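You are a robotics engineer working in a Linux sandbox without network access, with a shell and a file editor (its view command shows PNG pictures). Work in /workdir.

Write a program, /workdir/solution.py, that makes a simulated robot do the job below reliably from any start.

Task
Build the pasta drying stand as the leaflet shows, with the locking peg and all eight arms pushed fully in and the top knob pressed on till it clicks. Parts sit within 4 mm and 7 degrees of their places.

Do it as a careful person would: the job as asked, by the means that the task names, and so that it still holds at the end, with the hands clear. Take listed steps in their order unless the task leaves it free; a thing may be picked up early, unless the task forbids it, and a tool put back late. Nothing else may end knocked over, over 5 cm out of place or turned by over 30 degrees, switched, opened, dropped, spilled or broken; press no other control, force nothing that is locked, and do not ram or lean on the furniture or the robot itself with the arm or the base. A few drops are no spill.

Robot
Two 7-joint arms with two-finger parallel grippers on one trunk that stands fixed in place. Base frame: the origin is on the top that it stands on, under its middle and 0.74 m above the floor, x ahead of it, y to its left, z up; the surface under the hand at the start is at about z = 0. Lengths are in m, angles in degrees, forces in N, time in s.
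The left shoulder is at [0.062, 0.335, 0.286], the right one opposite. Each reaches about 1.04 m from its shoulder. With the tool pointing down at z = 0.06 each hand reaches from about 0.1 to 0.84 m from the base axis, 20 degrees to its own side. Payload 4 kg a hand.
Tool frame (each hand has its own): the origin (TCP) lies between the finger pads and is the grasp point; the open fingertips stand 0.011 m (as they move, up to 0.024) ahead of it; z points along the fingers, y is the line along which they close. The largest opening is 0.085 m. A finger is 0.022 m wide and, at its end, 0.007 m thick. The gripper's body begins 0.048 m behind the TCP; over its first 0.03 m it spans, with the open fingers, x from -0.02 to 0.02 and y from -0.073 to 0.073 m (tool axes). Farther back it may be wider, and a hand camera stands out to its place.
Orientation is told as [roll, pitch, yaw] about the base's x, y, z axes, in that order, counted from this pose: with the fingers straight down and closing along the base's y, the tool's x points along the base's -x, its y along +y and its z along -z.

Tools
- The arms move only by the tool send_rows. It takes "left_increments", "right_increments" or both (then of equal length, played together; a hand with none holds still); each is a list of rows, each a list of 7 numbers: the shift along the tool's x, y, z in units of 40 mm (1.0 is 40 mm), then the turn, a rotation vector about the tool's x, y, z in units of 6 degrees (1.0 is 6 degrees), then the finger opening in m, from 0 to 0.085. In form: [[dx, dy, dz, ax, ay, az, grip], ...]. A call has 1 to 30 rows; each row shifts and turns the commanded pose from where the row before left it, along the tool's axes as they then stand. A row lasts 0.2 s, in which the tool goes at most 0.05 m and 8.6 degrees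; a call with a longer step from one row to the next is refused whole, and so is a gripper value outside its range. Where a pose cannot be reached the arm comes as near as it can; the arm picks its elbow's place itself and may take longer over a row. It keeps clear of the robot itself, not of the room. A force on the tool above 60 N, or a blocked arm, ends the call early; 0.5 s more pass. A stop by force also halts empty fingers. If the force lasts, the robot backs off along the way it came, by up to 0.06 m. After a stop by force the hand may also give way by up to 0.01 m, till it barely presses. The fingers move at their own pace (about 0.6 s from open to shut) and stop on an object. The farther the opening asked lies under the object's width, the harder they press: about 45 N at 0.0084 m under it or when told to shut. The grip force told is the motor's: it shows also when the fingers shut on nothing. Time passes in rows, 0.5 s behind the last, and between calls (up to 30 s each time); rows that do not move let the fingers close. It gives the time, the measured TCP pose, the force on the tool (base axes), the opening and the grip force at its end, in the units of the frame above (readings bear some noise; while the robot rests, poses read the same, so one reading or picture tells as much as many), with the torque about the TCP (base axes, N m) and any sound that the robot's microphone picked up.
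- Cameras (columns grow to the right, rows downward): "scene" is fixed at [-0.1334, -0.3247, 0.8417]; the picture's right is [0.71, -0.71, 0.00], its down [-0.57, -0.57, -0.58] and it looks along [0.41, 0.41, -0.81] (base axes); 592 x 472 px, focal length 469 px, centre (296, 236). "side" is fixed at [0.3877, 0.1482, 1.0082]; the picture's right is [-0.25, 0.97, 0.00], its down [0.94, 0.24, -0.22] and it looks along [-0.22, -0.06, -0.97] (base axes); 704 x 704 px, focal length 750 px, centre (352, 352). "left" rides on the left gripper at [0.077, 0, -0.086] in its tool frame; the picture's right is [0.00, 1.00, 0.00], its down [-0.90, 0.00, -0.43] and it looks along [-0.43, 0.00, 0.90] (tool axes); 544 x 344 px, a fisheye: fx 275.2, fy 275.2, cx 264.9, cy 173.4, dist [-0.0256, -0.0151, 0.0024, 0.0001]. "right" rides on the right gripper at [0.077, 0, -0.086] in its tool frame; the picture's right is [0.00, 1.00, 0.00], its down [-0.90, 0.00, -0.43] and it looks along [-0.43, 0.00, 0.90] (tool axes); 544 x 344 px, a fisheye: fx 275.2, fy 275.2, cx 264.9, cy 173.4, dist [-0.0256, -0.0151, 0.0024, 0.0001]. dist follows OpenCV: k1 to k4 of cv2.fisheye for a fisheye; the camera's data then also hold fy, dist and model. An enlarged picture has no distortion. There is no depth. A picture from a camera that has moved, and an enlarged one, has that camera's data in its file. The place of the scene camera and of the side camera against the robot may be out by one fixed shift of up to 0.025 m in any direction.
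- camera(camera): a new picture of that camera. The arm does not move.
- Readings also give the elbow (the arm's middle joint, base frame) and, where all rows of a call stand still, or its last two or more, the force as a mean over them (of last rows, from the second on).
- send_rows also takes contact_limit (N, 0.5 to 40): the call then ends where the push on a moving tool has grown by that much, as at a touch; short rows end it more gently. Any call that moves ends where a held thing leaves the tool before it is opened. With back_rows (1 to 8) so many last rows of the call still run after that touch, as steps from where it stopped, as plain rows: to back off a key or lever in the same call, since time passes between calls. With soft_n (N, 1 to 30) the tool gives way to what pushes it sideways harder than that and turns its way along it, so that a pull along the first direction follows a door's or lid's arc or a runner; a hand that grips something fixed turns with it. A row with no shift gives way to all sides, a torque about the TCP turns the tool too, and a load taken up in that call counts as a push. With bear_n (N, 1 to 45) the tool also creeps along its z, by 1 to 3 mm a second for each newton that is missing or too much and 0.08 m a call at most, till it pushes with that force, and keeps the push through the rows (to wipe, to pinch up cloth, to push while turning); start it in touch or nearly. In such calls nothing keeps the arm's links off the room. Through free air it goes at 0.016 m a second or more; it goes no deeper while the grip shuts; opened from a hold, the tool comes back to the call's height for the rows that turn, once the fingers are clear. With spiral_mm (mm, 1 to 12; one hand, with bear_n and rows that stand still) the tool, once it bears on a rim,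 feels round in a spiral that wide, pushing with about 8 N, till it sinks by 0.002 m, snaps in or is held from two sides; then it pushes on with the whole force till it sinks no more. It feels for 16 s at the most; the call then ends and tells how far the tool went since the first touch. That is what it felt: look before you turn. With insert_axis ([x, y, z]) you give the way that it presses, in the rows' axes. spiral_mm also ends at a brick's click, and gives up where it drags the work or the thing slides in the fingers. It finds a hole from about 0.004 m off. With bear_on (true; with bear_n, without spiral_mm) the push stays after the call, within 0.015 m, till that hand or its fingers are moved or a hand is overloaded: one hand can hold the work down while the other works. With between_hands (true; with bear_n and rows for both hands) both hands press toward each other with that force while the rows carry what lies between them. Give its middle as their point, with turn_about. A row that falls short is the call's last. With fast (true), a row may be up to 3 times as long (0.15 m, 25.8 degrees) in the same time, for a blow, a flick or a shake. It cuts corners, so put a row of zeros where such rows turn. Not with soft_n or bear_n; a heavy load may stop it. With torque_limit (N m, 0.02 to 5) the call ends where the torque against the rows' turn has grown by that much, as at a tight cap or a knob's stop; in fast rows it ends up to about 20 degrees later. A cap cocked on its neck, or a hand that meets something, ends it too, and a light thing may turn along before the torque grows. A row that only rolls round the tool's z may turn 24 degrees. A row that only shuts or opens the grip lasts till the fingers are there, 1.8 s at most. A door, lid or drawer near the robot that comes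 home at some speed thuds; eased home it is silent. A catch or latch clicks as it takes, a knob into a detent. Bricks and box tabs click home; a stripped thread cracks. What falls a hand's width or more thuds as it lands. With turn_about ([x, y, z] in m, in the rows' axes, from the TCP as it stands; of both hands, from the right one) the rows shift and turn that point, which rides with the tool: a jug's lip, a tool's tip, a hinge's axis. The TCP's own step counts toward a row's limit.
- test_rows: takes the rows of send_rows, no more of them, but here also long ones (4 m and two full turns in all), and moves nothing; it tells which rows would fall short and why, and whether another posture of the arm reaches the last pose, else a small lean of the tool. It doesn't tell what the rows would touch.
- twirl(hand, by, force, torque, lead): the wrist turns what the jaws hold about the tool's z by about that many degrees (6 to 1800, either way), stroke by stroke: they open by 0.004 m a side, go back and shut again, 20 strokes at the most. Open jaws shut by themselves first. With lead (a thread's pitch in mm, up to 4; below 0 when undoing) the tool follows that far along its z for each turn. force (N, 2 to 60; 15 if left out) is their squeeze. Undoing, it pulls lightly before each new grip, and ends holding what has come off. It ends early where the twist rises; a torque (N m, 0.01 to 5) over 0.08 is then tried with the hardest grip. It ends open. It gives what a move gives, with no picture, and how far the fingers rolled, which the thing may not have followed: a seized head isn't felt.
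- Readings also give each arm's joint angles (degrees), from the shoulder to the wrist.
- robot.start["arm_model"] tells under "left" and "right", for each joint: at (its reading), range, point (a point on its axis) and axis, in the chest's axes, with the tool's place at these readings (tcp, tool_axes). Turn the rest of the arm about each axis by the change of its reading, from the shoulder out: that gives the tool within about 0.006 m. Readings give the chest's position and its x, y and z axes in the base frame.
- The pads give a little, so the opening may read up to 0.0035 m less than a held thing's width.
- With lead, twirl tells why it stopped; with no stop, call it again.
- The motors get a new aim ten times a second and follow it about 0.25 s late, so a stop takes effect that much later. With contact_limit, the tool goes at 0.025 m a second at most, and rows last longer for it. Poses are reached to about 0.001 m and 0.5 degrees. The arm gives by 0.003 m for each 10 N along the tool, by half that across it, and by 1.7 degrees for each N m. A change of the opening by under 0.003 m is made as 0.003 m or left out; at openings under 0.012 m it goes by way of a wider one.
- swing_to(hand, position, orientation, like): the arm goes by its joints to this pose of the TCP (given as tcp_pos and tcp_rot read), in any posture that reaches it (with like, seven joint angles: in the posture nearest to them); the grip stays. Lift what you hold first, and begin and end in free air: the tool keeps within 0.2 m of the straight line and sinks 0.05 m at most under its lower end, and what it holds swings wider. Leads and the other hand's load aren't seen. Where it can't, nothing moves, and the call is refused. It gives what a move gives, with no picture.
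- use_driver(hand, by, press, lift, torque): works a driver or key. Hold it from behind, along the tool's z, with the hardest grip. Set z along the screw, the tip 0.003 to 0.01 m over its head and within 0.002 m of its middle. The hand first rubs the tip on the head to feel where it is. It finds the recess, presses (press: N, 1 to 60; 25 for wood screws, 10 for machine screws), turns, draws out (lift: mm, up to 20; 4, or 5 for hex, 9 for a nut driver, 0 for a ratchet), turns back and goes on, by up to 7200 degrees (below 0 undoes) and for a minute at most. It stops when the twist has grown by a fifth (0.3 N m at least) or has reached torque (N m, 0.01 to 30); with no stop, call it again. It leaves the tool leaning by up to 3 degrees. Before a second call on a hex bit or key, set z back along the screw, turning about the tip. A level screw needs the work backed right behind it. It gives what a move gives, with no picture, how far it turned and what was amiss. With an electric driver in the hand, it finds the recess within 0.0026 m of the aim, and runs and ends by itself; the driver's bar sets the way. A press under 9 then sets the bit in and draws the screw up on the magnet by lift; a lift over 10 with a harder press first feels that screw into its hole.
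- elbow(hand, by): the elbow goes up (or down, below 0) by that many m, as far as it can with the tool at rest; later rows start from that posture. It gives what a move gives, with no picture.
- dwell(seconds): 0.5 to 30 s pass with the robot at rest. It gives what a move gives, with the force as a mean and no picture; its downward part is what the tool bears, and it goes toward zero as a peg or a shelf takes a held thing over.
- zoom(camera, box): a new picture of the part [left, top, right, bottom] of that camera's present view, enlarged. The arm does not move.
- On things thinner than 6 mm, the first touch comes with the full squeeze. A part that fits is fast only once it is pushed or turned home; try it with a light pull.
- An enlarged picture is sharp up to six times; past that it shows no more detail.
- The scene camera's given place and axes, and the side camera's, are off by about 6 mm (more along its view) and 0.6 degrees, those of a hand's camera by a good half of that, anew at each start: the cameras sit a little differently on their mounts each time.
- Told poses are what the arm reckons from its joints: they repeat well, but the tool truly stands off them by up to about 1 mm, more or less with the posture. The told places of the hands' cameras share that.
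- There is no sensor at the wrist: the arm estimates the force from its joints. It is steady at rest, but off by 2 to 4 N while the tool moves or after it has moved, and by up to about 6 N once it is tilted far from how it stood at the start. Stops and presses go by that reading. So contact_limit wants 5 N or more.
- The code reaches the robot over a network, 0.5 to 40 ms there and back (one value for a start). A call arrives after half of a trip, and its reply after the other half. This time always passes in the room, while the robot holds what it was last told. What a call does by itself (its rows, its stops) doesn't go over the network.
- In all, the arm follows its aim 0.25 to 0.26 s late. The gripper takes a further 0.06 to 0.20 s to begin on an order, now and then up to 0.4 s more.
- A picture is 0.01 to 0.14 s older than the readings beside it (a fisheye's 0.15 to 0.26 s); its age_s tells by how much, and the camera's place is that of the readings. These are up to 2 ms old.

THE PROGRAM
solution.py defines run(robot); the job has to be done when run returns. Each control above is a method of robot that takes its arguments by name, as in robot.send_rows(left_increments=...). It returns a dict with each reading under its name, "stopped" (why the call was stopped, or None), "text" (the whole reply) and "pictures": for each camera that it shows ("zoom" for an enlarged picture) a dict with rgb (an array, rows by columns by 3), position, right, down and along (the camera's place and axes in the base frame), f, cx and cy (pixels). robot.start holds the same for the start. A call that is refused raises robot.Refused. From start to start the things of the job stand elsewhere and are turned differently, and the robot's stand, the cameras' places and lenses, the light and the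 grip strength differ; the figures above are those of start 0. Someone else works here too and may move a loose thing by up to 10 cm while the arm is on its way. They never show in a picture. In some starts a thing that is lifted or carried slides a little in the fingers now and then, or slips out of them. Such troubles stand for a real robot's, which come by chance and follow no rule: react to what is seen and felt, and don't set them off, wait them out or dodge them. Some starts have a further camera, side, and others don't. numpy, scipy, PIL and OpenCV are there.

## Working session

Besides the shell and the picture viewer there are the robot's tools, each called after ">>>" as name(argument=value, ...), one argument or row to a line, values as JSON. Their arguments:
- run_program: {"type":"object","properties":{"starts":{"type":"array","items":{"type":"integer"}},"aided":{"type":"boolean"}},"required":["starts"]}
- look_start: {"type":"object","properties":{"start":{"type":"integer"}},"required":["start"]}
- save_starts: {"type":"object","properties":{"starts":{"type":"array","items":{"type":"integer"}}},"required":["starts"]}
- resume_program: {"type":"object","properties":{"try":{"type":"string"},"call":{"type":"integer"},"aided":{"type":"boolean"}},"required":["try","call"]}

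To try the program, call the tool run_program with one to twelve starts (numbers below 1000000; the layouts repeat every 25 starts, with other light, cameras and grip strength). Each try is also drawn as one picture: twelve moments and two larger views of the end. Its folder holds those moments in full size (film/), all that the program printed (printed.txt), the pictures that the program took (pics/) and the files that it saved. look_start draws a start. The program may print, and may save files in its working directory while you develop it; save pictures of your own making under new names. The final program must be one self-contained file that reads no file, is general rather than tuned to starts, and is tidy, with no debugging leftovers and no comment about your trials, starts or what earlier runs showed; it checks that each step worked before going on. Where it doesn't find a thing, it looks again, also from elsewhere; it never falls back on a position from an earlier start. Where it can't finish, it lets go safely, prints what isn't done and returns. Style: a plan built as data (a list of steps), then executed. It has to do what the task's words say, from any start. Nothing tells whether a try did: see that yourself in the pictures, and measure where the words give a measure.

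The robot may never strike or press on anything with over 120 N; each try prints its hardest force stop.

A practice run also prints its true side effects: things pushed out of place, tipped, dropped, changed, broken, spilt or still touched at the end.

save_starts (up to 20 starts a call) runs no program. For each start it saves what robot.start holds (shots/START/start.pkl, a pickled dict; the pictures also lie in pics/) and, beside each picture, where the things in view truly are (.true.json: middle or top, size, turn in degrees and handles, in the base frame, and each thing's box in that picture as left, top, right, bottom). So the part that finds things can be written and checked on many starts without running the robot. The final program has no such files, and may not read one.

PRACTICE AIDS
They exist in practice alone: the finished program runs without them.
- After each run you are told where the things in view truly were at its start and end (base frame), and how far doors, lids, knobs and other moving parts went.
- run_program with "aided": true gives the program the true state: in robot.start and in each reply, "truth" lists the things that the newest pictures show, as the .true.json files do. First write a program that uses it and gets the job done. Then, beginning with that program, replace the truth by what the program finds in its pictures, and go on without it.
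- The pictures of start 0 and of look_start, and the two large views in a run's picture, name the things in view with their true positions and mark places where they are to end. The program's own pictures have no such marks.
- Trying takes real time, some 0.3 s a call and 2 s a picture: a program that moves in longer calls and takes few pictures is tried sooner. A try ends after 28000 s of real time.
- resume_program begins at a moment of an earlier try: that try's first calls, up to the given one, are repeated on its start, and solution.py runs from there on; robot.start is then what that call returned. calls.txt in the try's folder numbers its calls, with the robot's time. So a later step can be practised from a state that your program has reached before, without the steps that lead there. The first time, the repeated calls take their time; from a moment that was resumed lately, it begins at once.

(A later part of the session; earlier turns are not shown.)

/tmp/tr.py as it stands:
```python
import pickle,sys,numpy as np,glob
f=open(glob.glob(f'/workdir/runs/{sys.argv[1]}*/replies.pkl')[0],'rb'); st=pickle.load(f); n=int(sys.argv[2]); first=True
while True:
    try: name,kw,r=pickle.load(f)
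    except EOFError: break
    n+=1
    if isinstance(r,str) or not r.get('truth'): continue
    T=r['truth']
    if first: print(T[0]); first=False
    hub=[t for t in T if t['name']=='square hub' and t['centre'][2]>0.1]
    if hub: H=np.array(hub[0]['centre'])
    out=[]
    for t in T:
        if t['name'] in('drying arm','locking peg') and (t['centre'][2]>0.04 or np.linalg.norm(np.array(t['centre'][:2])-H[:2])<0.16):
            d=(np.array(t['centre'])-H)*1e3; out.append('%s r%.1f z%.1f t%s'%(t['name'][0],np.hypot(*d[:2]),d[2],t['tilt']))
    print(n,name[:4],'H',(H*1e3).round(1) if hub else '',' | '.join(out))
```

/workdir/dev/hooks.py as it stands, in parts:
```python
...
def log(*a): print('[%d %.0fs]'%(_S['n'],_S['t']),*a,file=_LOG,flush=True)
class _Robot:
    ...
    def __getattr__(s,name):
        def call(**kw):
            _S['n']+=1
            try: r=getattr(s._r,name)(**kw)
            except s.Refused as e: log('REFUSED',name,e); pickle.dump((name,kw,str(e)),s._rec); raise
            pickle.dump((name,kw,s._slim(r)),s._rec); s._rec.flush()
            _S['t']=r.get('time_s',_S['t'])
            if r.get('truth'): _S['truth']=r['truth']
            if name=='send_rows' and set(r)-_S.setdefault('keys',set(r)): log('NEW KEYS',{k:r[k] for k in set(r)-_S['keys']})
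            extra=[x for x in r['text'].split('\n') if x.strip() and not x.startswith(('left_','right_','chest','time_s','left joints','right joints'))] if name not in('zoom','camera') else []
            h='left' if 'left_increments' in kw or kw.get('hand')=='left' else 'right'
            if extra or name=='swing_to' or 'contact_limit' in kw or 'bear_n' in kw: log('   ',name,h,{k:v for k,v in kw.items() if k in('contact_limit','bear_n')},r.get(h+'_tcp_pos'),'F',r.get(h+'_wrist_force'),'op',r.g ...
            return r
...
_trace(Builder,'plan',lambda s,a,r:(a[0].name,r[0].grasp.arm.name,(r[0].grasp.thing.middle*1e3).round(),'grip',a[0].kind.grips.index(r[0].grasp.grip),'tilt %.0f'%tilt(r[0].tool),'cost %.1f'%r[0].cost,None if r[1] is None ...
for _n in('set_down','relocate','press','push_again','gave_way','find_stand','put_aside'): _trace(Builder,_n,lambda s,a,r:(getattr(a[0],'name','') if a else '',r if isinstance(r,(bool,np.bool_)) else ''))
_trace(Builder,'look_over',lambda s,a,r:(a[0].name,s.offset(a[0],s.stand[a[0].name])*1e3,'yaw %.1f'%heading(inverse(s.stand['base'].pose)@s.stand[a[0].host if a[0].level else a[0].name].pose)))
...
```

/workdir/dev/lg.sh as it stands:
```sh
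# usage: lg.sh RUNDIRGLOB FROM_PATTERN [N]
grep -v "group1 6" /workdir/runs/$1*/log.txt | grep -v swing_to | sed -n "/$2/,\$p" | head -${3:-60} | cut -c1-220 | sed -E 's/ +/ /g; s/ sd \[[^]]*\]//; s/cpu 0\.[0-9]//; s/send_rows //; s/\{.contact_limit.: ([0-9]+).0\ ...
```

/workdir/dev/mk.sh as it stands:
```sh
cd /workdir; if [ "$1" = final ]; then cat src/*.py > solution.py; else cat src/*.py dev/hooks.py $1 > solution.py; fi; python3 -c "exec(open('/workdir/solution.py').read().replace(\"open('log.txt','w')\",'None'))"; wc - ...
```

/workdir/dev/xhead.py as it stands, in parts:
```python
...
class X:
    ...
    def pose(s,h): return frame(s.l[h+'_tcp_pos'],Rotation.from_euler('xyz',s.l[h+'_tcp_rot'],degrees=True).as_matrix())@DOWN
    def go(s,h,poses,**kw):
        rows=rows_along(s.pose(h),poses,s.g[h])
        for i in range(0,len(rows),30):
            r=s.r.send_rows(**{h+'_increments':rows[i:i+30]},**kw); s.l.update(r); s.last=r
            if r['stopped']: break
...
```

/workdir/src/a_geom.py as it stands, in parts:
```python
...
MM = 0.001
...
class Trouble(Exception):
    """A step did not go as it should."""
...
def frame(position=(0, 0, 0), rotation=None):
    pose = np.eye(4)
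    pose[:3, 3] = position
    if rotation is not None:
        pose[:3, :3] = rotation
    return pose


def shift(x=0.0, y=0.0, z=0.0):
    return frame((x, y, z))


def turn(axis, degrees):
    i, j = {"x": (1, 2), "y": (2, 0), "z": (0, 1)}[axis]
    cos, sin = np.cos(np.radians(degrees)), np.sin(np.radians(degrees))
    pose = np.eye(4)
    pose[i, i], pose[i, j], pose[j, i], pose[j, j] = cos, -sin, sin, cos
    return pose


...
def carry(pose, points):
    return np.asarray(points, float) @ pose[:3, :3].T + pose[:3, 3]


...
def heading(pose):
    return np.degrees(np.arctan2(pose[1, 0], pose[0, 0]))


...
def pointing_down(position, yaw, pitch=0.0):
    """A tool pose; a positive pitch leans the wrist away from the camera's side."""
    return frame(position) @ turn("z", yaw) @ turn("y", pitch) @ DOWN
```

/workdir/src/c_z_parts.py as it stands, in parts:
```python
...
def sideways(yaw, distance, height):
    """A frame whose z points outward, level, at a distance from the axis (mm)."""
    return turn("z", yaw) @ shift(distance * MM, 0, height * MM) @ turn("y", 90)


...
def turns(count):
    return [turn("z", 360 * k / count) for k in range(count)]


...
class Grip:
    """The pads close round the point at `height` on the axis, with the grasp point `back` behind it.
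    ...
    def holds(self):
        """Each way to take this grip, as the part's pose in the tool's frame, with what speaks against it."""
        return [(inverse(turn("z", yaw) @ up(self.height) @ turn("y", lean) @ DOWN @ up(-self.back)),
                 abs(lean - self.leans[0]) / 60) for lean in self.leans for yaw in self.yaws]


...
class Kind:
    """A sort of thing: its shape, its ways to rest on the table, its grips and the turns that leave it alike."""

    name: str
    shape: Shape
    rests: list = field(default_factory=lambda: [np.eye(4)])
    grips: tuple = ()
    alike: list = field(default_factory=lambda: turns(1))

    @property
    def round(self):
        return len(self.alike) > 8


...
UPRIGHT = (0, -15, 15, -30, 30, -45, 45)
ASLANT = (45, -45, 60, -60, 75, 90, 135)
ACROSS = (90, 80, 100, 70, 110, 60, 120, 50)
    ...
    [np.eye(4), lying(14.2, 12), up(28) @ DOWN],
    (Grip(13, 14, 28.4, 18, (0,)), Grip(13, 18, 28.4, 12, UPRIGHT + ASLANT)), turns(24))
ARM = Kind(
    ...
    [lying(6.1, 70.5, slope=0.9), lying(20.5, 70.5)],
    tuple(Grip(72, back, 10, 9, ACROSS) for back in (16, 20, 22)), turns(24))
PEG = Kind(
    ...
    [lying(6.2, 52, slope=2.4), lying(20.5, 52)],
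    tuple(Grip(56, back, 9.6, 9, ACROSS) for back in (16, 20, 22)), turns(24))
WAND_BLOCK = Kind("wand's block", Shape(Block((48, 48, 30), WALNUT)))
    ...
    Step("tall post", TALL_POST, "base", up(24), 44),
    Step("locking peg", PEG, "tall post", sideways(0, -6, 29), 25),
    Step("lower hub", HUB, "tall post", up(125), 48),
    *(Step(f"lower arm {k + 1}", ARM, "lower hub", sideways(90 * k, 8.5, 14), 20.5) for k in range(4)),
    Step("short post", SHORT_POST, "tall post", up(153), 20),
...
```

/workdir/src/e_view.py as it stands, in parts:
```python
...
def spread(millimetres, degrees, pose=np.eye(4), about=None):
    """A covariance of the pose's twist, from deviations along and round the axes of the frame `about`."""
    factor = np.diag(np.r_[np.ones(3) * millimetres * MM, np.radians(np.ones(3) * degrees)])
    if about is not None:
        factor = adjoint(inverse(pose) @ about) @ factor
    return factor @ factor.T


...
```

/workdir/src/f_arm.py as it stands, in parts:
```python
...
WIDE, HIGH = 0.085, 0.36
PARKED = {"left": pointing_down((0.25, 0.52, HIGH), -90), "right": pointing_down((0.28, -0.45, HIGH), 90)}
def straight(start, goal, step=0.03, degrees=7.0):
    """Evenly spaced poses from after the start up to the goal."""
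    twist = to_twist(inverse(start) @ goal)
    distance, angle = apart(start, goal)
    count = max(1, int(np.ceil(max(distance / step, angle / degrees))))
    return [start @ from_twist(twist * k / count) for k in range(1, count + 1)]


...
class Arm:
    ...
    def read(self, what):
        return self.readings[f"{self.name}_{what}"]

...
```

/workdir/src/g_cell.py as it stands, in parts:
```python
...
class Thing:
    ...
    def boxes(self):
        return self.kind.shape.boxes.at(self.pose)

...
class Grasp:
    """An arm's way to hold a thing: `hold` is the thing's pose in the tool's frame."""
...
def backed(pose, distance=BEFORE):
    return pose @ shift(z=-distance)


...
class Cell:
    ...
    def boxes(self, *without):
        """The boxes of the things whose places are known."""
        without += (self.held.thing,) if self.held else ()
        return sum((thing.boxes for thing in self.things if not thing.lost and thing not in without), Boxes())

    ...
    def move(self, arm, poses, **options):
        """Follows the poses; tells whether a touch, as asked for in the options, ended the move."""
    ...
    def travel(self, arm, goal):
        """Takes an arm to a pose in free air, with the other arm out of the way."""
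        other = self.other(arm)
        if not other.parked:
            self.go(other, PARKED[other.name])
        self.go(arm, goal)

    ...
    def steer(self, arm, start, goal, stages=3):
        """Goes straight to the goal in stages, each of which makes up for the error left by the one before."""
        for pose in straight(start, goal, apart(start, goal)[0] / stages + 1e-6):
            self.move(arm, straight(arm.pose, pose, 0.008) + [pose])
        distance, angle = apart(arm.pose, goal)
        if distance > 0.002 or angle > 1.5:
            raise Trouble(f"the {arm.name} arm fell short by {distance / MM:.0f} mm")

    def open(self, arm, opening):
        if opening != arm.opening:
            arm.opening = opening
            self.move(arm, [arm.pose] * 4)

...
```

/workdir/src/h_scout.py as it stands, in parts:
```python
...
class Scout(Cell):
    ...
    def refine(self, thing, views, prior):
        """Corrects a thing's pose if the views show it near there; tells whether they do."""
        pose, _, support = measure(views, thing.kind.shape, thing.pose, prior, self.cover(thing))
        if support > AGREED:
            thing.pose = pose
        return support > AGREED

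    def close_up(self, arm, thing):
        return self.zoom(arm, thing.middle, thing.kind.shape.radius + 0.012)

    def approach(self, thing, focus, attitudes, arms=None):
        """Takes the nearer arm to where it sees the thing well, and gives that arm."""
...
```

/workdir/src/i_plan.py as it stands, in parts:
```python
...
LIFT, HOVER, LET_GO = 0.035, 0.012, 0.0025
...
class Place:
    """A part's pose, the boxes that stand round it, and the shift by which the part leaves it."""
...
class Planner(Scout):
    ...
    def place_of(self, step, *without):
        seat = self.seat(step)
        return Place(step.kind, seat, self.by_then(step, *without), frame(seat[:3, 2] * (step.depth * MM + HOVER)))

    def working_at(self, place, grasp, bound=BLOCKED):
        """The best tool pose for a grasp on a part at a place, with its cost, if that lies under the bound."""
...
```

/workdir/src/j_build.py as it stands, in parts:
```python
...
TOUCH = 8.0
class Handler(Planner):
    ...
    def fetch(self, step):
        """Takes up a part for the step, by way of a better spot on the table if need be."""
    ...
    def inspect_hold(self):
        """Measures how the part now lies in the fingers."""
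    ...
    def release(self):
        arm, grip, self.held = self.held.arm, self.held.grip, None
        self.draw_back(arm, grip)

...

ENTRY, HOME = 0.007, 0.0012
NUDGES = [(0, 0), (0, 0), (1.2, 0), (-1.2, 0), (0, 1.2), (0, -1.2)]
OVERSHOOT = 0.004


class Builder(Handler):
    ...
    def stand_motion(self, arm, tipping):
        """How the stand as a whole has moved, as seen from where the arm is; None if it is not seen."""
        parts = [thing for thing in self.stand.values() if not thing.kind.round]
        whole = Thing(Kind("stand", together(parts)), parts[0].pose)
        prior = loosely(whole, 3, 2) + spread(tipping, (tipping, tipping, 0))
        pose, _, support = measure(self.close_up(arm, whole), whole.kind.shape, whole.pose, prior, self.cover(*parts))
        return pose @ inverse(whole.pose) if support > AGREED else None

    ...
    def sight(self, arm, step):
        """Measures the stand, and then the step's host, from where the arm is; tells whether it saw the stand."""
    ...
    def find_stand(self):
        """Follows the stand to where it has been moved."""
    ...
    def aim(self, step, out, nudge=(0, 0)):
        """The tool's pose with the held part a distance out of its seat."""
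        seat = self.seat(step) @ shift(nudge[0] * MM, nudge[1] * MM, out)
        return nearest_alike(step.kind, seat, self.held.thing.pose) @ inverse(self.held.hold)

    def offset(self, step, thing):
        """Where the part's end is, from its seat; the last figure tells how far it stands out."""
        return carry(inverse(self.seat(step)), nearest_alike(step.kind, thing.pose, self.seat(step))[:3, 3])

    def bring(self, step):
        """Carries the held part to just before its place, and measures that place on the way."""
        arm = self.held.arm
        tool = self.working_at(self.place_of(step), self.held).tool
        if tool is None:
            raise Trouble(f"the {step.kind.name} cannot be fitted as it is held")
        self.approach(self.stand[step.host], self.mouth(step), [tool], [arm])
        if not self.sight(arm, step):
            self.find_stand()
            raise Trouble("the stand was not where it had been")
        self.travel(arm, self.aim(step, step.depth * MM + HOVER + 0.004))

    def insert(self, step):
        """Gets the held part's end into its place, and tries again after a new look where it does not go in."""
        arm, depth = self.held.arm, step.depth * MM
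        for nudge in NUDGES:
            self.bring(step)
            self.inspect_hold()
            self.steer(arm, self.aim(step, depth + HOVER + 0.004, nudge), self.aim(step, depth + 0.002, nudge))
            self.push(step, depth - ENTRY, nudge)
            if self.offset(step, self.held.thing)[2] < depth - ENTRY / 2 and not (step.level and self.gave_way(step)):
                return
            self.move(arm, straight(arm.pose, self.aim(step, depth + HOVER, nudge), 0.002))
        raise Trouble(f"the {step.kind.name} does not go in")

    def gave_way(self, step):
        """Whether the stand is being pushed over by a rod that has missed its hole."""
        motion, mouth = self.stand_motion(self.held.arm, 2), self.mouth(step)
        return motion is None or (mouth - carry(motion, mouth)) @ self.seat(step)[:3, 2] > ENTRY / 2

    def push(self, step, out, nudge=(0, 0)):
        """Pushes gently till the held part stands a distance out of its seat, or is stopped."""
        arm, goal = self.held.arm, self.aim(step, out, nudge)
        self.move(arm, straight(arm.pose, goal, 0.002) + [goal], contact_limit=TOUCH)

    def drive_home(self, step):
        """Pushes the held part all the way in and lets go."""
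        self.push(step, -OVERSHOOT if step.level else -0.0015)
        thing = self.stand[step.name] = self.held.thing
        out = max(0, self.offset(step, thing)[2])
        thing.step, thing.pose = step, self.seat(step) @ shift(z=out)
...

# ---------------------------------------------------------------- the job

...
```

```bash
cd /workdir && python3 - <<'E'
import re
p='src/c_z_parts.py'; s=open(p).read()
s=s.replace('''    """A sort of thing: its shape, its ways to rest on the table, its grips and the turns that leave it alike."""
''','''    """A sort of thing: its shape, its ways to rest on the table, its grips and the turns that leave it alike.

    The `shove` puts the shut fingers against its outer end.
    """
''')
s=s.replace('''    alike: list = field(default_factory=lambda: turns(1))
''','''    alike: list = field(default_factory=lambda: turns(1))
    shove: Grip = None
''')
s=s.replace('''Grip(13, 18, 28.4, 12, UPRIGHT + ASLANT)), turns(24))''','''Grip(13, 18, 28.4, 12, UPRIGHT + ASLANT)), turns(24),
    Grip(28, 24.5, 0, 0, (0,)))''')
s=s.replace('''tuple(Grip(72, back, 10, 9, ACROSS) for back in (16, 20, 22)), turns(24))''','''tuple(Grip(72, back, 10, 9, ACROSS) for back in (16, 20, 22)), turns(24), Grip(152, 14, 0, 0, (90, -90)))''')
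s=s.replace('''tuple(Grip(56, back, 9.6, 9, ACROSS) for back in (16, 20, 22)), turns(24))''','''tuple(Grip(56, back, 9.6, 9, ACROSS) for back in (16, 20, 22)), turns(24), Grip(115, 14, 0, 0, (90, -90)))''')
s=s.replace('sideways(0, -6, 29), 25)','sideways(0, -4.7, 29), 23.7)').replace('sideways(90 * k, 8.5, 14), 20.5)','sideways(90 * k, 10.6, 14), 18.4)')
open(p,'w').write(s)

p='src/j_build.py'; s=open(p).read()
a=s.index('    def bring(self, step):'); b=s.index('# ---------------------------------------------------------------- the job')
s=s[:a]+'''    def bring(self, step):
        """Carries the held part to just before its place, and measures that place on the way."""
        arm = self.held.arm
        for _ in range(3):
            tool = self.working_at(self.place_of(step), self.held).tool
            if tool is None:
                raise Trouble(f"the {step.kind.name} cannot be fitted as it is held")
            self.approach(self.stand[step.host], self.mouth(step), [tool], [arm])
            if self.sight(arm, step):
                return self.travel(arm, self.aim(step, step.depth * MM + HOVER + 0.004))
            self.find_stand()
        raise Trouble("the stand is not seen from the loaded hand")

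    def insert(self, step):
        """Gets the held part's end into its place, and tries again after a new look where it does not go in."""
        arm, depth = self.held.arm, step.depth * MM
        for nudge in NUDGES:
            self.bring(step)
            self.inspect_hold()
            self.steer(arm, self.aim(step, depth + HOVER + 0.004, nudge), self.aim(step, depth + 0.002, nudge))
            self.push(arm, self.aim(step, depth - ENTRY, nudge))
            if self.offset(step, self.held.thing)[2] < depth - ENTRY / 2 and not (step.level and self.gave_way(step)):
                return
            self.move(arm, straight(arm.pose, self.aim(step, depth + HOVER, nudge), 0.002))
        raise Trouble(f"the {step.kind.name} does not go in")

    def gave_way(self, step):
        """Whether the stand is being pushed over by a rod that has missed its hole."""
        motion, mouth = self.stand_motion(self.held.arm, 2), self.mouth(step)
        return motion is None or (mouth - carry(motion, mouth)) @ self.seat(step)[:3, 2] > ENTRY / 2

    def push(self, arm, goal):
        """Goes gently toward the goal, till it is reached or something stops the tool."""
        self.move(arm, straight(arm.pose, goal, 0.002) + [goal], contact_limit=TOUCH)

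    def drive_home(self, step):
        """Pushes the held part all the way in and lets go."""
        self.push(self.held.arm, self.aim(step, -OVERSHOOT))
        thing = self.stand[step.name] = self.held.thing
        out = max(0, self.offset(step, thing)[2])
        thing.step, thing.pose = step, self.seat(step) @ shift(z=out)
        self.release()

    def unfit(self, step):
        thing = self.stand.pop(step.name)
        thing.step, thing.meant = None, step

    def look_over(self, step):
        """How far the fitted part stands out of its seat."""
        thing = self.stand[step.name]
        arm = min(self.arms, key=lambda arm: np.linalg.norm(arm.pose[:3, 3] - thing.middle))
        prior = spread((1, 1, 3 if step.level else 1), 2.5 if step.level else 1, thing.pose, self.seat(step))
        outward = heading(self.seat(step) @ turn("y", 90))
        for afar in (np.linalg.norm(arm.pose[:3, 3] - thing.middle) > 0.2 or arm.parked, True):
            if afar:
                attitudes = [pointing_down((0, 0, 0), outward + yaw) for yaw in (0, 45, -45)]
                arm = self.approach(thing, thing.middle, attitudes)
            if self.sight(arm, step) and self.refine(thing, self.close_up(arm, thing), prior):
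                return self.offset(step, thing)[2]
        self.unfit(step)
        thing.lost = True
        raise Trouble(f"the {step.name} is not in its place")

    def press(self, step):
        """Pushes a fitted part home with the shut fingers on its outer end."""
        thing, seat, grip = self.stand[step.name], self.seat(step), step.kind.shove
        place = Place(step.kind, seat, self.boxes(thing), frame(seat[:3, 2] * (self.offset(step, thing)[2] + 0.005)))
        way = min(self.working_at(place, Grasp(arm, thing, grip, hold))
                  for arm in self.arms for hold, _ in grip.holds())
        if not way.grasp:
            raise Trouble(f"the fingers cannot get at the end of the {step.name}")
        arm, ready = way.grasp.arm, place.way_out @ way.tool
        self.open(arm, 0.0)
        self.travel(arm, backed(ready, 0.03))
        self.steer(arm, backed(ready, 0.03), ready, stages=2)
        self.push(arm, frame(seat[:3, 2] * -OVERSHOOT) @ way.tool)
        for force in CLICK_FORCES if step.clicks else ():
            if "click" not in self.readings["text"]:
                self.move(arm, [arm.pose] * 10, bear_n=force)
        thing.pose = seat
        self.move(arm, straight(arm.pose, ready, 0.002) + straight(ready, backed(ready), 0.01))

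    def fit(self, step):
        """Brings a step about, from whatever state an earlier attempt has left."""
        if step.name not in self.stand:
            if not self.held:
                self.fetch(step)
            self.insert(step)
            self.drive_home(step)
        if step.clicks:
            self.press(step)
        if self.look_over(step) < (HOME if step.level else 0.003):
            return
        if step.kind.shove:
            self.press(step)
        else:
            self.unfit(step)
        raise Trouble(f"the {step.name} was not fully home")

    def park(self):
        for arm in sorted(self.arms, key=lambda arm: arm.parked):
            if not self.holds(arm):
                self.go(arm, PARKED[arm.name])
                self.open(arm, WIDE)


'''+s[b:]
s=s.replace('''ENTRY, HOME = 0.007, 0.0012
NUDGES = [(0, 0), (0, 0), (1.2, 0), (-1.2, 0), (0, 1.2), (0, -1.2)]
OVERSHOOT = 0.004
''','''ENTRY, HOME, OVERSHOOT = 0.007, 0.0013, 0.002
NUDGES = [(0, 0), (0, 0), (1.2, 0), (-1.2, 0), (0, 1.2), (0, -1.2)]
CLICK_FORCES = (15, 30, 45)
''')
open(p,'w').write(s)
p='dev/hooks.py'; s=open(p).read()
s=s.replace("if name=='send_rows' and set(r)-_S.setdefault('keys',set(r)): log('NEW KEYS',{k:r[k] for k in set(r)-_S['keys']})","nk={k:r[k] for k in set(r)-_S.setdefault('keys',set(r)|{'stopped','truth'}) if 'allow a turn' not in k and not k.startswith('stopped')}\n            if name=='send_rows' and nk: log('NEW KEYS',nk)")
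s=s.replace("'push_again',","")
open(p,'w').write(s)
E
sh dev/mk.sh
```

```text
1797 solution.py
```

>>> run_program(
  starts=[7,8],
  aided=true,
)

```text
start 7: the program ran to its end; ended at 939 s after 500 calls; force stops 0; side effects: none; picture: runs/020_start7/film.png
truly, at the start (base frame, m): marble base middle [0.333, 0.126, 0.034], turned -122.0 degrees; tall post middle [0.39, 0.291, 0.087], turned -104.0 degrees; locking peg middle [0.289, -0.392, 0.021], turned -178.0 degrees; square hub middle [0.163, 0.207, 0.014], turned -68.0 degrees; drying arm middle [0.28, -0.136, 0.021], turned -178.0 degrees; drying arm middle [0.281, -0.168, 0.021], turned -178.0 degrees; drying arm middle [0.281, -0.2, 0.021], turned -178.0 degrees; drying arm middle [0.282, -0.232, 0.021], turned -178.0 degrees; square hub middle [0.234, 0.329, 0.014], turned -97.0 degrees; drying arm middle [0.283, -0.264, 0.021], turned -178.0 degrees; drying arm middle [0.284, -0.296, 0.021], turned -178.0 degrees; drying arm middle [0.285, -0.328, 0.021], turned -178.0 degrees; drying arm middle [0.286, -0.36, 0.021], turned -178.0 degrees; short post middle [0.333, 0.409, 0.043], turned -96.0 degrees; noodle wand middle [0.468, 0.279, 0.062], turned -108.0 degrees; top knob middle [0.303, 0.325, 0.014], turned -94.0 degrees
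truly, at the end (base frame, m): marble base middle [0.333, 0.126, 0.034], turned -122.0 degrees; tall post middle [0.333, 0.126, 0.111], turned -122.0 degrees; locking peg middle [0.307, 0.084, 0.049], turned -123.0 degrees; square hub middle [0.334, 0.125, 0.163], turned -31.0 degrees; drying arm middle [0.285, 0.054, 0.158], turned -126.0 degrees; drying arm middle [0.404, 0.085, 0.16], turned -29.0 degrees; drying arm middle [0.322, 0.311, 0.006], turned 97.0 degrees; drying arm middle [0.376, 0.195, 0.159], turned 59.0 degrees; square hub middle [0.333, 0.125, 0.237], turned 103.0 degrees; drying arm middle [0.183, 0.216, 0.006], turned 150.0 degrees; drying arm middle [0.264, 0.167, 0.16], turned 149.0 degrees; drying arm middle [0.353, 0.037, 0.231], turned -77.0 degrees; drying arm middle [0.412, 0.144, 0.234], turned 14.0 degrees; short post middle [0.333, 0.126, 0.22], turned 148.0 degrees; noodle wand middle [0.327, 0.191, 0.08], turned -138.0 degrees; top knob middle [0.3, 0.325, 0.014], turned -95.0 degrees
fit the lower arm 3: the lower arm 3 is not in its place
fit the lower arm 4: the lower arm 4 is not in its place
lf.plan(step)
                       ~~~~~~~~~^^^^^^
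  File "solution.py", line 1756, in g
    r=f(s,*a,**k)
  File "solution.py", line 1381, in plan
    onward = self.ways_at(self.place_of(step, things[0]))
                                              ~~~~~~^^^
IndexError: list index out of range

calls 500 real 1601 cpu 103

start 8: the program ran to its end; ended at 968 s after 455 calls; force stops 0; side effects: none; picture: runs/020_start8/film.png
truly, at the start (base frame, m): marble base middle [0.313, 0.088, 0.034], turned -66.0 degrees; tall post middle [0.391, 0.251, 0.087], turned -69.0 degrees; locking peg middle [0.249, -0.387, 0.021], turned -166.0 degrees; square hub middle [0.198, 0.244, 0.014], turned -125.0 degrees; drying arm middle [0.186, -0.139, 0.021], turned -166.0 degrees; drying arm middle [0.194, -0.17, 0.021], turned -166.0 degrees; drying arm middle [0.201, -0.201, 0.021], turned -166.0 degrees; drying arm middle [0.209, -0.232, 0.021], turned -166.0 degrees; square hub middle [0.222, 0.371, 0.014], turned -97.0 degrees; drying arm middle [0.216, -0.263, 0.021], turned -166.0 degrees; drying arm middle [0.224, -0.294, 0.021], turned -166.0 degrees; drying arm middle [0.232, -0.325, 0.021], turned -166.0 degrees; drying arm middle [0.239, -0.356, 0.021], turned -166.0 degrees; short post middle [0.343, 0.343, 0.043], turned -88.0 degrees; noodle wand middle [0.487, 0.292, 0.062], turned -82.0 degrees; top knob middle [0.294, 0.233, 0.014], turned -103.0 degrees
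truly, at the end (base frame, m): marble base middle [0.313, 0.088, 0.034], turned -66.0 degrees; tall post middle [0.313, 0.088, 0.111], turned 114.0 degrees; locking peg middle [0.332, 0.043, 0.05], turned -66.0 degrees; square hub middle [0.313, 0.087, 0.163], turned 24.0 degrees; drying arm middle [0.361, -0.095, 0.006], turned -72.0 degrees; drying arm middle [0.371, -0.024, 0.006], turned -19.0 degrees; drying arm middle [0.367, -0.054, 0.013], turned -73.0 degrees; drying arm middle [0.209, -0.232, 0.021], turned -166.0 degrees; square hub middle [0.222, 0.371, 0.014], turned -97.0 degrees; drying arm middle [0.216, -0.263, 0.021], turned -166.0 degrees; drying arm middle [0.394, -0.066, 0.013], turned -71.0 degrees; drying arm middle [0.231, -0.325, 0.021], turned -166.0 degrees; drying arm middle [0.239, -0.356, 0.021], turned -166.0 degrees; short post middle [0.343, 0.343, 0.043], turned -88.0 degrees; noodle wand middle [0.255, 0.119, 0.08], turned -3.0 degrees; top knob middle [0.294, 0.233, 0.014], turned -103.0 degrees
fit the lower arm 1: the lower arm 1 is not in its place
fit the lower arm 1: the lower arm 1 is not in its place
fit the lower arm 1: the fingers missed the drying arm
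fit the lower arm 1: the lower arm 1 is not in its place
fit the lower arm 1: the fingers missed the drying arm
fit the lower arm 1: the lower arm 1 is not in its place
not done: fit the lower arm 1; fit the lower arm 2; fit the lower arm 3; fit the lower arm 4; fit the short post; fit the upper hub; fit the upper arm 1; fit the upper arm 2; fit the upper arm 3; fit the upper arm 4; fit the top knob; check the locking peg; check the lower arm 1; check the lower arm 2; check the lower arm 3; check the lower arm 4; check the upper arm 1; check the upper arm 2; check the upper arm 3; check the upper arm 4
calls 455 real 1548 cpu 137
```

```bash
cd /workdir; python3 dev/tr.py 020_start8 0 150 330 | head -40; sh dev/lg.sh 020_start8 "fit the lower arm 1" 40
```

```text
150 send B313,88 | tap -1,0,111
153 send B313,88 | tap -1,0,111 | l59.5/54
154 send B313,88 | tap -1,0,111 | l59.5/36
157 send B313,88 | tap -1,0,111 | l93.9/1
158 send B313,88 | tap -1,0,111 | l86.0/1
161 send B313,88 | tap -1,0,111 | l83.8/1
162 send B313,88 | tap -1,0,111 | l77.5/1
163 send B313,88 | tap -1,0,111 | l73.9/1
164 send B313,88 | tap -1,1,111 | l64.1/1
166 send B313,88 | tap -1,0,111 | l47.0/1
167 send B313,88 | tap 0,0,111 | l47.5/-3
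185 send B313,88 | tap 0,0,111 | sqh -1,-1,228 | l47.5/-3
188 send B313,88 | tap 0,0,111 | sqh -1,0,222 | l47.5/-3
189 send B313,88 | tap 0,0,111 | sqh -1,0,217 | l47.5/-3
190 send B313,88 | tap 0,0,111 | sqh -1,1,213 | l47.5/-3
191 send B313,88 | tap -1,0,111 | sqh -1,-1,203 | l47.5/-3
192 send B313,88 | tap -1,0,111 | sqh -1,0,163 | l47.5/-3
193 send B313,88 | tap 0,0,111 | sqh -1,0,163 | l47.5/-3
208 send B313,88 | tap 0,0,111 | sqh -1,0,163 | l47.5/-3 | d41.1/92
211 send B313,88 | tap 0,0,111 | sqh -1,0,163 | l47.5/-3
217 send B313,88 | tap -1,1,111 | sqh -2,2,163 | l47.5/-1 | d99.8/0
218 send B313,88 | tap 0,-1,111 | sqh -1,-1,163 | l48.5/-3
219 send B313,88 | tap 0,-1,111 | sqh -1,-1,163 | l48.5/-3 | d39.6/92
220 zoom B313,88 | tap 0,-1,111 | sqh -1,-1,163 | l48.5/-3 | d40.5/92
222 send B313,88 | tap 0,-1,111 | sqh -1,-1,163 | l48.5/-3
228 send B313,88 | tap -1,1,111 | sqh -2,2,163 | l47.5/-1 | d99.8/-1
229 send B313,88 | tap 0,-1,111 | sqh -1,-1,163 | l48.5/-3
230 send B313,88 | tap 0,-1,111 | sqh -1,-1,163 | l48.5/-3 | d39.0/93
233 send B313,88 | tap 0,-1,111 | sqh -1,-1,163 | l48.5/-3
239 send B313,88 | tap -1,1,111 | sqh -2,2,163 | l47.5/-1 | d99.4/-2
240 send B313,88 | tap 0,-1,111 | sqh -1,-1,163 | l48.5/-3
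241 send B313,88 | tap 0,-1,111 | sqh -1,-1,163 | l48.5/-3 | d40.8/63
244 send B313,88 | tap 0,-1,111 | sqh -1,-1,163 | l48.5/-3
250 send B313,88 | tap -1,1,111 | sqh -2,2,163 | l47.5/-1 | d99.4/0
252 send B311,91 tilt5 | tap -3,8,117 | l45.7/9 | d85.1/110
253 send B313,88 | tap 0,-1,111 | sqh -1,-1,163 | l47.5/-3
282 send B313,88 | tap 0,-1,111 | sqh -1,-1,163 | l47.5/-3 | d39.9/90
285 send B313,88 | tap 0,-1,111 | sqh -1,-1,163 | l47.5/-3
291 send B313,88 | tap -1,1,111 | sqh -2,2,163 | l47.5/-1 | d98.9/-1
293 send B311,91 tilt5 | tap -3,7,116 | l45.7/9 | d86.0/112
196 ===== fit the lower arm 1
196 plan ('lower arm 1', 'left', ([187., -139., 20.]), 'grip', 0, 'tilt 0', 'cost 0.8', None) cpu 1.8
197 NEW KEYS {'left_mean force': [-0.94, -1.34, 1.12], 'right_mean force': [-0.29, 0.77, -1.07]}
202 NEW KEYS {'left_mean force': [-1.27, -0.16, 0.71], 'right_mean force': [0.48, 0.3, -0.17]}
203 drying arm 1 sup 0.64 d [-0.4 -0.2 0.1] [-0.2 -0.1 0. ] err [0.8 0.4 0. ] tilt 0
205 left cl12 [0.1849, -0.1384, 0.0373] F [-0.7, -0.2, 1.0] op 0.0188 
206 NEW KEYS {'left_mean force': [-0.68, -0.15, 1.28], 'right_mean force': [0.47, 0.32, -0.16]}
208 NEW KEYS {'left_mean force': [-0.27, 0.12, 0.65], 'right_mean force': [0.49, 0.33, -0.23]}
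209 group16 1 sup 0.68 d [0.2 -0.9 -0.4] [-0.4 0. 0.1] 
210 hub 1 sup 0.74 d [-0. 0.1 -0.2] [0. -0.1 -0.1] err [-0.4 -0. -0.6] tilt 0
213 drying arm 2 sup 0.70 d [2. 0. 0.6] [-0. -0.9 -0. ] err [-0.1 0. 0.9] tilt 0
217 left cl8 [0.3521, -0.0013, 0.1794] F [-0.6, -1.8, 1.3] op 0.0096 stopped in row 6 (left hand): the force on the tool changed by as much as was asked; the commanded pose now lie
219 NEW KEYS {'left_mean force': [-0.99, 0.25, 0.62], 'right_mean force': [0.48, 0.34, -0.23]}
220 group16 1 sup 0.70 d [0.2 0.4 -0.4] [-0.4 0.2 0.1] 
221 hub 1 sup 0.76 d [0.2 0.3 -0.1] [-0. -0.3 -0.2] err [0.4 0.4 -0.5] tilt 0
224 drying arm 2 sup 0.69 d [0.2 -0. 0.1] [0. 0.1 -0. ] err [-0.2 0.1 1.4] tilt 1
228 left cl8 [0.3521, -0.0009, 0.1789] F [1.9, -4.9, 1.5] op 0.0096 
230 NEW KEYS {'left_mean force': [-1.1, 0.31, 0.81], 'right_mean force': [0.44, 0.32, -0.19]}
231 group16 1 sup 0.71 d [0.2 -0.1 -0.5] [-0.3 0.1 0.1] 
232 hub 1 sup 0.77 d [0.2 -0.2 0.3] [0.1 -0.1 0.1] err [-0.1 0.1 -0.3] tilt 0
235 drying arm 2 sup 0.68 d [0.1 0. -0. ] [0. -0.1 -0. ] err [-0. 0.6 1.1] tilt 1
239 left cl8 [0.3518, -0.0011, 0.1779] F [0.2, -4.9, 0.4] op 0.0096 
241 NEW KEYS {'left_mean force': [-1.36, 0.12, 1.31], 'right_mean force': [0.45, 0.37, -0.18]}
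242 group16 1 sup 0.65 d [-0.4 0.1 -0.5] [-0.3 0.2 0. ] 
243 hub 1 sup 0.75 d [0. 0.1 -0.1] [0. -0.2 -0.4] err [0.1 0.4 -0.6] tilt 0
246 drying arm 2 sup 0.69 d [0.1 0.1 -0. ] [0. -0.1 -0. ] err [-0.6 0.1 0.9] tilt 1
250 left cl8 [0.3512, -0.0009, 0.1802] F [1.0, -6.6, 0.1] op 0.0096 
251 group16 1 sup 0.70 d [-0.9 -0. 0.3] [-0.1 1.1 -0.3] 
251 gave_way ('lower arm 1', False_) 
252 left cl8 [0.3449, 0.013, 0.1795] F [2.2, -6.4, 4.2] op 0.0096 
253 NEW KEYS {'left_mean force': [0.18, -1.18, 1.66], 'right_mean force': [0.5, 0.37, -0.12]}
255 group16 1 sup 0.67 d [-0.3 -0.8 0.1] [-0.3 0.2 -0.1] 
256 hub 1 sup 0.71 d [0.3 0.6 -0.3] [0. 0. -0.2] err [-0. 0.3 -0.2] tilt 0
257 drying arm 1 sup 0.20 d [-0. 0.2 -5. ] [0.9 -0.1 -0. ] err [-47.8 101.4 157.2] tilt 22
259 group16 1 sup 0.64 d [0.1 0.6 -0.4] [-0.3 0.2 -0.1] 
260 hub 1 sup 0.70 d [-0.1 0. -0. ] [0. 0.1 0. ] err [0.4 0.6 -0.4] tilt 0
261 drying arm 1 sup 0.20 d [-0.2 -0.7 -2.9] [0.7 -1.2 0. ] err [-47.2 99.4 158.2] tilt 22
261 TROUBLE the lower arm 1 is not in its place
262 NEW KEYS {'left_mean force': [-1.59, 0.54, 1.59], 'right_mean force': [0.49, 0.39, -0.13]}
263 NEW KEYS {'left_mean force': [-0.86, -0.12, 0.26], 'right_mean force': [0.47, 0.4, -0.14]}
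```

```bash
cd /workdir && python3 dev/tr.py 020_start7 0 190 500 | cut -c1-170 | head -70; grep -n -E "TROUBLE|=====|look_over|press" runs/020_start7/log.txt | cut -c1-150 | sed -n '12,70p'
```

```text
190 send B333,126 | tap 1,0,111 | sqh 0,1,163 | l47.5/-3
195 send B333,126 | tap 1,0,111 | sqh 0,1,163 | l47.5/-3 | d100.2/-1
196 send B333,126 | tap 1,2,111 | sqh 2,3,163 | l47.5/-1 | d97.9/0
198 send B333,126 | tap 1,1,111 | sqh 2,3,163 | l48.4/-1 | d81.3/-1
199 send B333,126 | tap 0,0,111 | sqh 0,0,163 | l48.4/-4 | d81.3/-3
210 send B333,126 | tap 0,0,111 | sqh 0,0,163 | l48.4/-4 | d81.3/-3 | d41.6/63
213 send B333,126 | tap 0,0,111 | sqh 0,0,163 | l48.4/-4 | d81.3/-3
219 send B333,126 | tap 0,0,111 | sqh 0,0,163 | l48.4/-4 | d80.8/-4 | d93.0/-1
221 send B333,126 | tap -1,1,111 | sqh -2,1,163 | l48.9/-3 | d80.5/-3 | d80.8/-1
222 send B333,126 | tap 0,0,111 | sqh 1,0,163 | l48.4/-4 | d81.3/-3 | d80.8/-3
233 send B333,126 | tap 0,0,111 | sqh 1,0,163 | l48.4/-4 | d81.3/-3 | d80.8/-3 | d56.0/52
234 send B333,126 | tap 0,0,111 | sqh 1,0,163 | l48.4/-4 | d81.3/-3 | d80.8/-3 | d39.6/64
236 zoom B333,126 | tap 0,0,111 | sqh 1,0,163 | l48.4/-4 | d81.3/-3 | d80.8/-3 | d39.5/64
237 send B333,126 | tap 0,0,111 | sqh 1,0,163 | l48.4/-4 | d81.3/-3 | d80.8/-3
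243 send B333,126 | tap 0,-1,111 | sqh -1,-3,163 | l48.4/-4 | d80.5/-5 | d81.6/-3 | d100.2/-2
244 send B333,126 | tap 1,0,111 | sqh 1,0,163 | l48.4/-4 | d81.3/-3 | d81.3/-3
245 send B333,126 | tap 1,0,111 | sqh 1,0,163 | l48.4/-4 | d81.3/-3 | d81.3/-3 | d39.5/63
248 send B333,126 | tap 1,0,111 | sqh 1,0,163 | l48.4/-4 | d81.3/-3 | d81.3/-3
254 send B333,126 | tap 0,-1,111 | sqh -1,-3,163 | l48.4/-4 | d80.5/-5 | d80.8/-3 | d100.2/-4
255 send B333,126 | tap 1,0,111 | sqh 1,0,163 | l48.4/-4 | d81.3/-3 | d81.3/-3
256 send B333,126 | tap 1,0,111 | sqh 1,0,163 | l48.4/-4 | d81.3/-3 | d81.3/-3 | d39.5/60
258 zoom B333,126 | tap 1,0,111 | sqh 1,0,163 | l48.4/-4 | d81.3/-3 | d81.3/-3 | d39.5/61
259 send B333,126 | tap 1,0,111 | sqh 1,0,163 | l48.4/-4 | d81.3/-3 | d81.3/-3
265 send B333,126 | tap 0,-1,111 | sqh -1,-3,163 | l48.4/-4 | d80.5/-5 | d80.8/-3 | d100.5/-4
266 send B333,126 | tap 1,0,111 | sqh 1,0,163 | l48.4/-4 | d81.3/-3 | d81.3/-3
267 send B333,126 | tap 1,0,111 | sqh 1,0,163 | l48.4/-4 | d81.3/-3 | d81.3/-3 | d38.5/61
270 send B333,126 | tap 1,0,111 | sqh 1,0,163 | l48.4/-4 | d81.3/-3 | d81.3/-3
276 send B333,126 | tap 0,-1,111 | sqh -1,-3,163 | l48.4/-4 | d80.5/-5 | d81.6/-3 | d100.0/-2
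277 send B333,126 | tap 1,0,111 | sqh 1,0,163 | l48.4/-4 | d81.3/-3 | d81.3/-3
278 send B333,126 | tap 1,0,111 | sqh 1,0,163 | l48.4/-4 | d81.3/-3 | d81.3/-3 | d39.6/60
281 send B333,126 | tap 1,0,111 | sqh 1,0,163 | l48.4/-4 | d81.3/-3 | d81.3/-3
287 send B333,126 | tap 0,-2,111 | sqh -1,-3,164 | l48.4/-4 | d81.3/-6 | d81.3/-4 | d99.1/-4
289 send B331,123 tilt6 | tap -5,-9,118 | l50.6/-2 | d98.3/104 | d84.2/114 | d82.7/107
290 send B333,126 | tap 0,0,111 | sqh 0,0,163 | l48.9/-3 | d85.0/-5 | d81.8/-4
317 send B333,126 | tap 0,0,111 | sqh 0,0,163 | l48.9/-3 | d85.0/-5 | d81.8/-4 | d65.6/47
318 send B333,126 | tap 0,0,111 | sqh 0,0,163 | l48.9/-3 | d85.0/-5 | d81.8/-4 | d40.8/59
321 send B333,126 | tap 0,0,111 | sqh 0,0,163 | l48.9/-3 | d85.0/-5 | d81.8/-4
327 send B333,126 | tap -1,-1,111 | sqh -1,-2,163 | l48.9/-3 | d85.0/-6 | d81.9/-3 | d98.0/-1
329 send B333,126 | tap -1,-1,111 | sqh -2,-2,164 | l49.7/-4 | d85.5/-6 | d82.9/-4 | d81.5/-3
330 send B333,126 | tap 0,1,111 | sqh 0,1,163 | l48.4/-4 | d86.0/-5 | d82.9/-4 | d81.5/-3
343 send B333,126 | tap 0,1,111 | sqh 0,1,163 | l48.4/-4 | d86.0/-5 | d82.9/-4 | d81.5/-3 | d49.0/47
345 zoom B333,126 | tap 0,1,111 | sqh 0,1,163 | l48.4/-4 | d86.0/-5 | d82.9/-4 | d81.5/-3 | d50.0/47
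346 send B333,126 | tap 0,1,111 | sqh 0,1,163 | l48.4/-4 | d86.0/-5 | d82.9/-4 | d81.5/-3
352 send B333,126 | tap 2,0,111 | sqh 3,-1,163 | l49.2/-3 | d85.1/-5 | d82.5/-5 | d81.1/-3 | d99.1/-1
354 send B336,124 tilt6 | tap 8,-4,117 | l48.3/4 | d87.0/111 | d97.2/104 | d83.0/113 | d84.4/110
355 send B333,126 | tap 0,0,111 | sqh 0,1,163 | l49.9/-4 | d86.8/-5 | d82.2/-4 | d81.6/-4
356 send B333,126 | tap 0,0,111 | sqh 0,1,163 | l49.1/-4 | d86.8/-5 | d82.2/-4 | d81.6/-4
384 send B333,126 | tap 0,0,111 | sqh 0,1,163 | l49.1/-4 | d86.8/-5 | d82.2/-4 | d81.6/-4 | d47.2/42
387 send B333,126 | tap 0,0,111 | sqh 0,1,163 | l49.1/-4 | d86.8/-5 | d82.2/-4 | d81.6/-4
393 send B333,126 | tap 0,0,111 | sqh 0,0,163 | l49.9/-4 | d86.5/-5 | d81.5/-4 | d82.4/-4 | d92.4/0
395 send B333,126 | tap 1,0,111 | sqh 2,-1,163 | l49.4/-3 | d86.5/-5 | d81.5/-4 | d81.9/-3 | d81.6/0
396 send B333,126 | tap 0,0,111 | sqh 0,0,163 | l49.9/-4 | d86.5/-5 | d81.5/-4 | d82.4/-4 | d81.6/-3
413 send B333,126 | tap 0,0,111 | sqh 0,0,163 | shp -1,0,249 | l49.9/-4 | d86.5/-5 | d81.5/-4 | d82.4/-4 | d81.6/-3
416 send B333,126 | tap 0,0,111 | sqh 0,0,163 | shp 0,1,251 | l49.9/-4 | d86.5/-5 | d81.5/-4 | d82.4/-4 | d81.6/-3
417 send B333,126 | tap 0,0,111 | sqh 0,0,163 | shp 1,0,246 | l49.9/-4 | d86.5/-5 | d81.5/-4 | d82.4/-4 | d81.6/-3
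418 send B333,126 | tap 0,0,111 | sqh 0,0,163 | shp 1,0,241 | l49.9/-4 | d86.5/-5 | d81.5/-4 | d82.4/-4 | d81.6/-3
419 send B333,126 | tap 0,0,111 | sqh 0,0,163 | shp 1,0,233 | l49.9/-4 | d86.5/-5 | d81.5/-3 | d82.4/-4 | d81.6/-3
420 send B333,126 | tap 0,0,111 | sqh 0,0,163 | shp 0,-1,220 | l49.9/-4 | d86.5/-5 | d81.5/-4 | d82.4/-4 | d80.8/-3
421 send B333,126 | tap 0,0,111 | sqh 0,0,163 | shp 0,0,220 | l49.9/-4 | d86.5/-5 | d81.5/-4 | d82.4/-4 | d80.8/-3
437 send B333,126 | tap 0,0,111 | sqh 0,0,163 | sqh -1,-1,275 | shp 0,0,220 | l49.9/-4 | d86.5/-5 | d81.5/-4 | d82.4/-4 | d80.8/-3
440 send B333,126 | tap 0,0,111 | sqh 0,0,163 | sqh -1,0,276 | shp 0,0,220 | l49.9/-4 | d86.5/-5 | d81.5/-4 | d82.4/-4 | d80.8/-3
441 send B333,126 | tap 0,0,111 | sqh 0,0,163 | sqh 0,-1,271 | shp 0,0,220 | l49.9/-4 | d86.5/-5 | d81.5/-4 | d82.4/-4 | d80.8/-3
442 send B333,126 | tap 0,0,111 | sqh 0,0,163 | sqh -1,0,267 | shp 0,0,220 | l49.9/-4 | d86.5/-5 | d81.5/-4 | d82.4/-4 | d80.8/-3
443 send B333,126 | tap 0,0,111 | sqh 0,0,163 | sqh -1,0,258 | shp 0,0,220 | l49.9/-4 | d86.5/-5 | d81.5/-4 | d82.4/-4 | d80.8/-3
444 send B333,126 | tap 0,0,111 | sqh 0,0,163 | sqh -1,0,237 | shp 0,0,220 | l49.9/-4 | d86.5/-5 | d81.5/-4 | d82.4/-4 | d81.6/-3
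460 send B333,126 | tap 0,0,111 | sqh 0,0,163 | sqh -1,0,237 | shp 0,0,220 | l49.9/-4 | d86.5/-5 | d81.5/-4 | d82.4/-4 | d81.6/-3 | d37.7/60
462 zoom B333,126 | tap 0,0,111 | sqh 0,0,163 | sqh -1,0,237 | shp 0,0,220 | l49.9/-4 | d86.5/-5 | d81.5/-4 | d82.4/-4 | d81.6/-3 | d38.3/60
463 send B333,126 | tap 0,0,111 | sqh 0,0,163 | sqh -1,0,237 | shp 0,0,220 | l49.9/-4 | d86.5/-5 | d81.5/-4 | d82.4/-4 | d81.6/-3
469 send B333,126 | tap 0,2,111 | sqh -1,3,163 | sqh -2,5,237 | shp -1,4,220 | l49.9/-2 | d86.5/-3 | d82.0/-2 | d82.0/-5 | d80.3/-4 | d99.5/0
471 send B333,126 | tap 0,2,111 | sqh -1,4,164 | sqh -3,8,238 | shp -2,7,221 | l49.1/-1 | d86.5/-4 | d82.0/-2 | d82.2/-6 | d80.8/-6 | d90.2/-1
86:[104 259s] ===== fit the tall post
100:[126 291s] look_over ('tall post', array([ 0.64,  0.23, -1.06]), 'yaw 0.2') cpu 0.1
101:[126 291s] ===== fit the locking peg
119:[153 346s] look_over ('locking peg', array([-1.44, -1.31,  0.06]), 'yaw 0.2') cpu 0.2
120:[153 346s] ===== fit the lower hub
137:[177 392s] look_over ('lower hub', array([-0.6 ,  0.69, -0.25]), 'yaw -0.3') cpu 0.1
138:[177 392s] ===== fit the lower arm 1
157:[203 437s] look_over ('lower arm 1', array([-0.46,  0.14,  0.33]), 'yaw -0.1') cpu 0.2
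158:[203 437s] ===== fit the lower arm 2
175:[226 469s] look_over ('lower arm 2', array([0.38, 0.31, 0.34]), 'yaw -0.5') cpu 0.2
176:[226 469s] ===== fit the lower arm 3
213:[298 560s] TROUBLE the lower arm 3 is not in its place
234:[334 633s] look_over ('lower arm 3', array([-0.15, -0.65,  0.55]), 'yaw 1.1') cpu 0.2
235:[334 633s] ===== fit the lower arm 4
256:[363 678s] TROUBLE the lower arm 4 is not in its place
276:[400 765s] look_over ('lower arm 4', array([-0.4 , -0.25,  0.2 ]), 'yaw 1.5') cpu 0.2
277:[400 765s] ===== fit the short post
292:[424 807s] look_over ('short post', array([-0.18,  1.03, -0.74]), 'yaw -0.1') cpu 0.2
293:[424 807s] ===== fit the upper hub
308:[448 852s] look_over ('upper hub', array([ 0.11, -0.39, -0.64]), 'yaw 44.8') cpu 0.2
309:[448 852s] ===== fit the upper arm 1
327:[476 904s] look_over ('upper arm 1', array([ 0.32, -0.42, -2.4 ]), 'yaw 45.3') cpu 0.2
328:[476 904s] ===== fit the upper arm 2
346:[500 938s] look_over ('upper arm 2', array([-0.06, -0.09, -0.27]), 'yaw 44.6') cpu 0.3
347:[500 938s] ===== fit the upper arm 3
```

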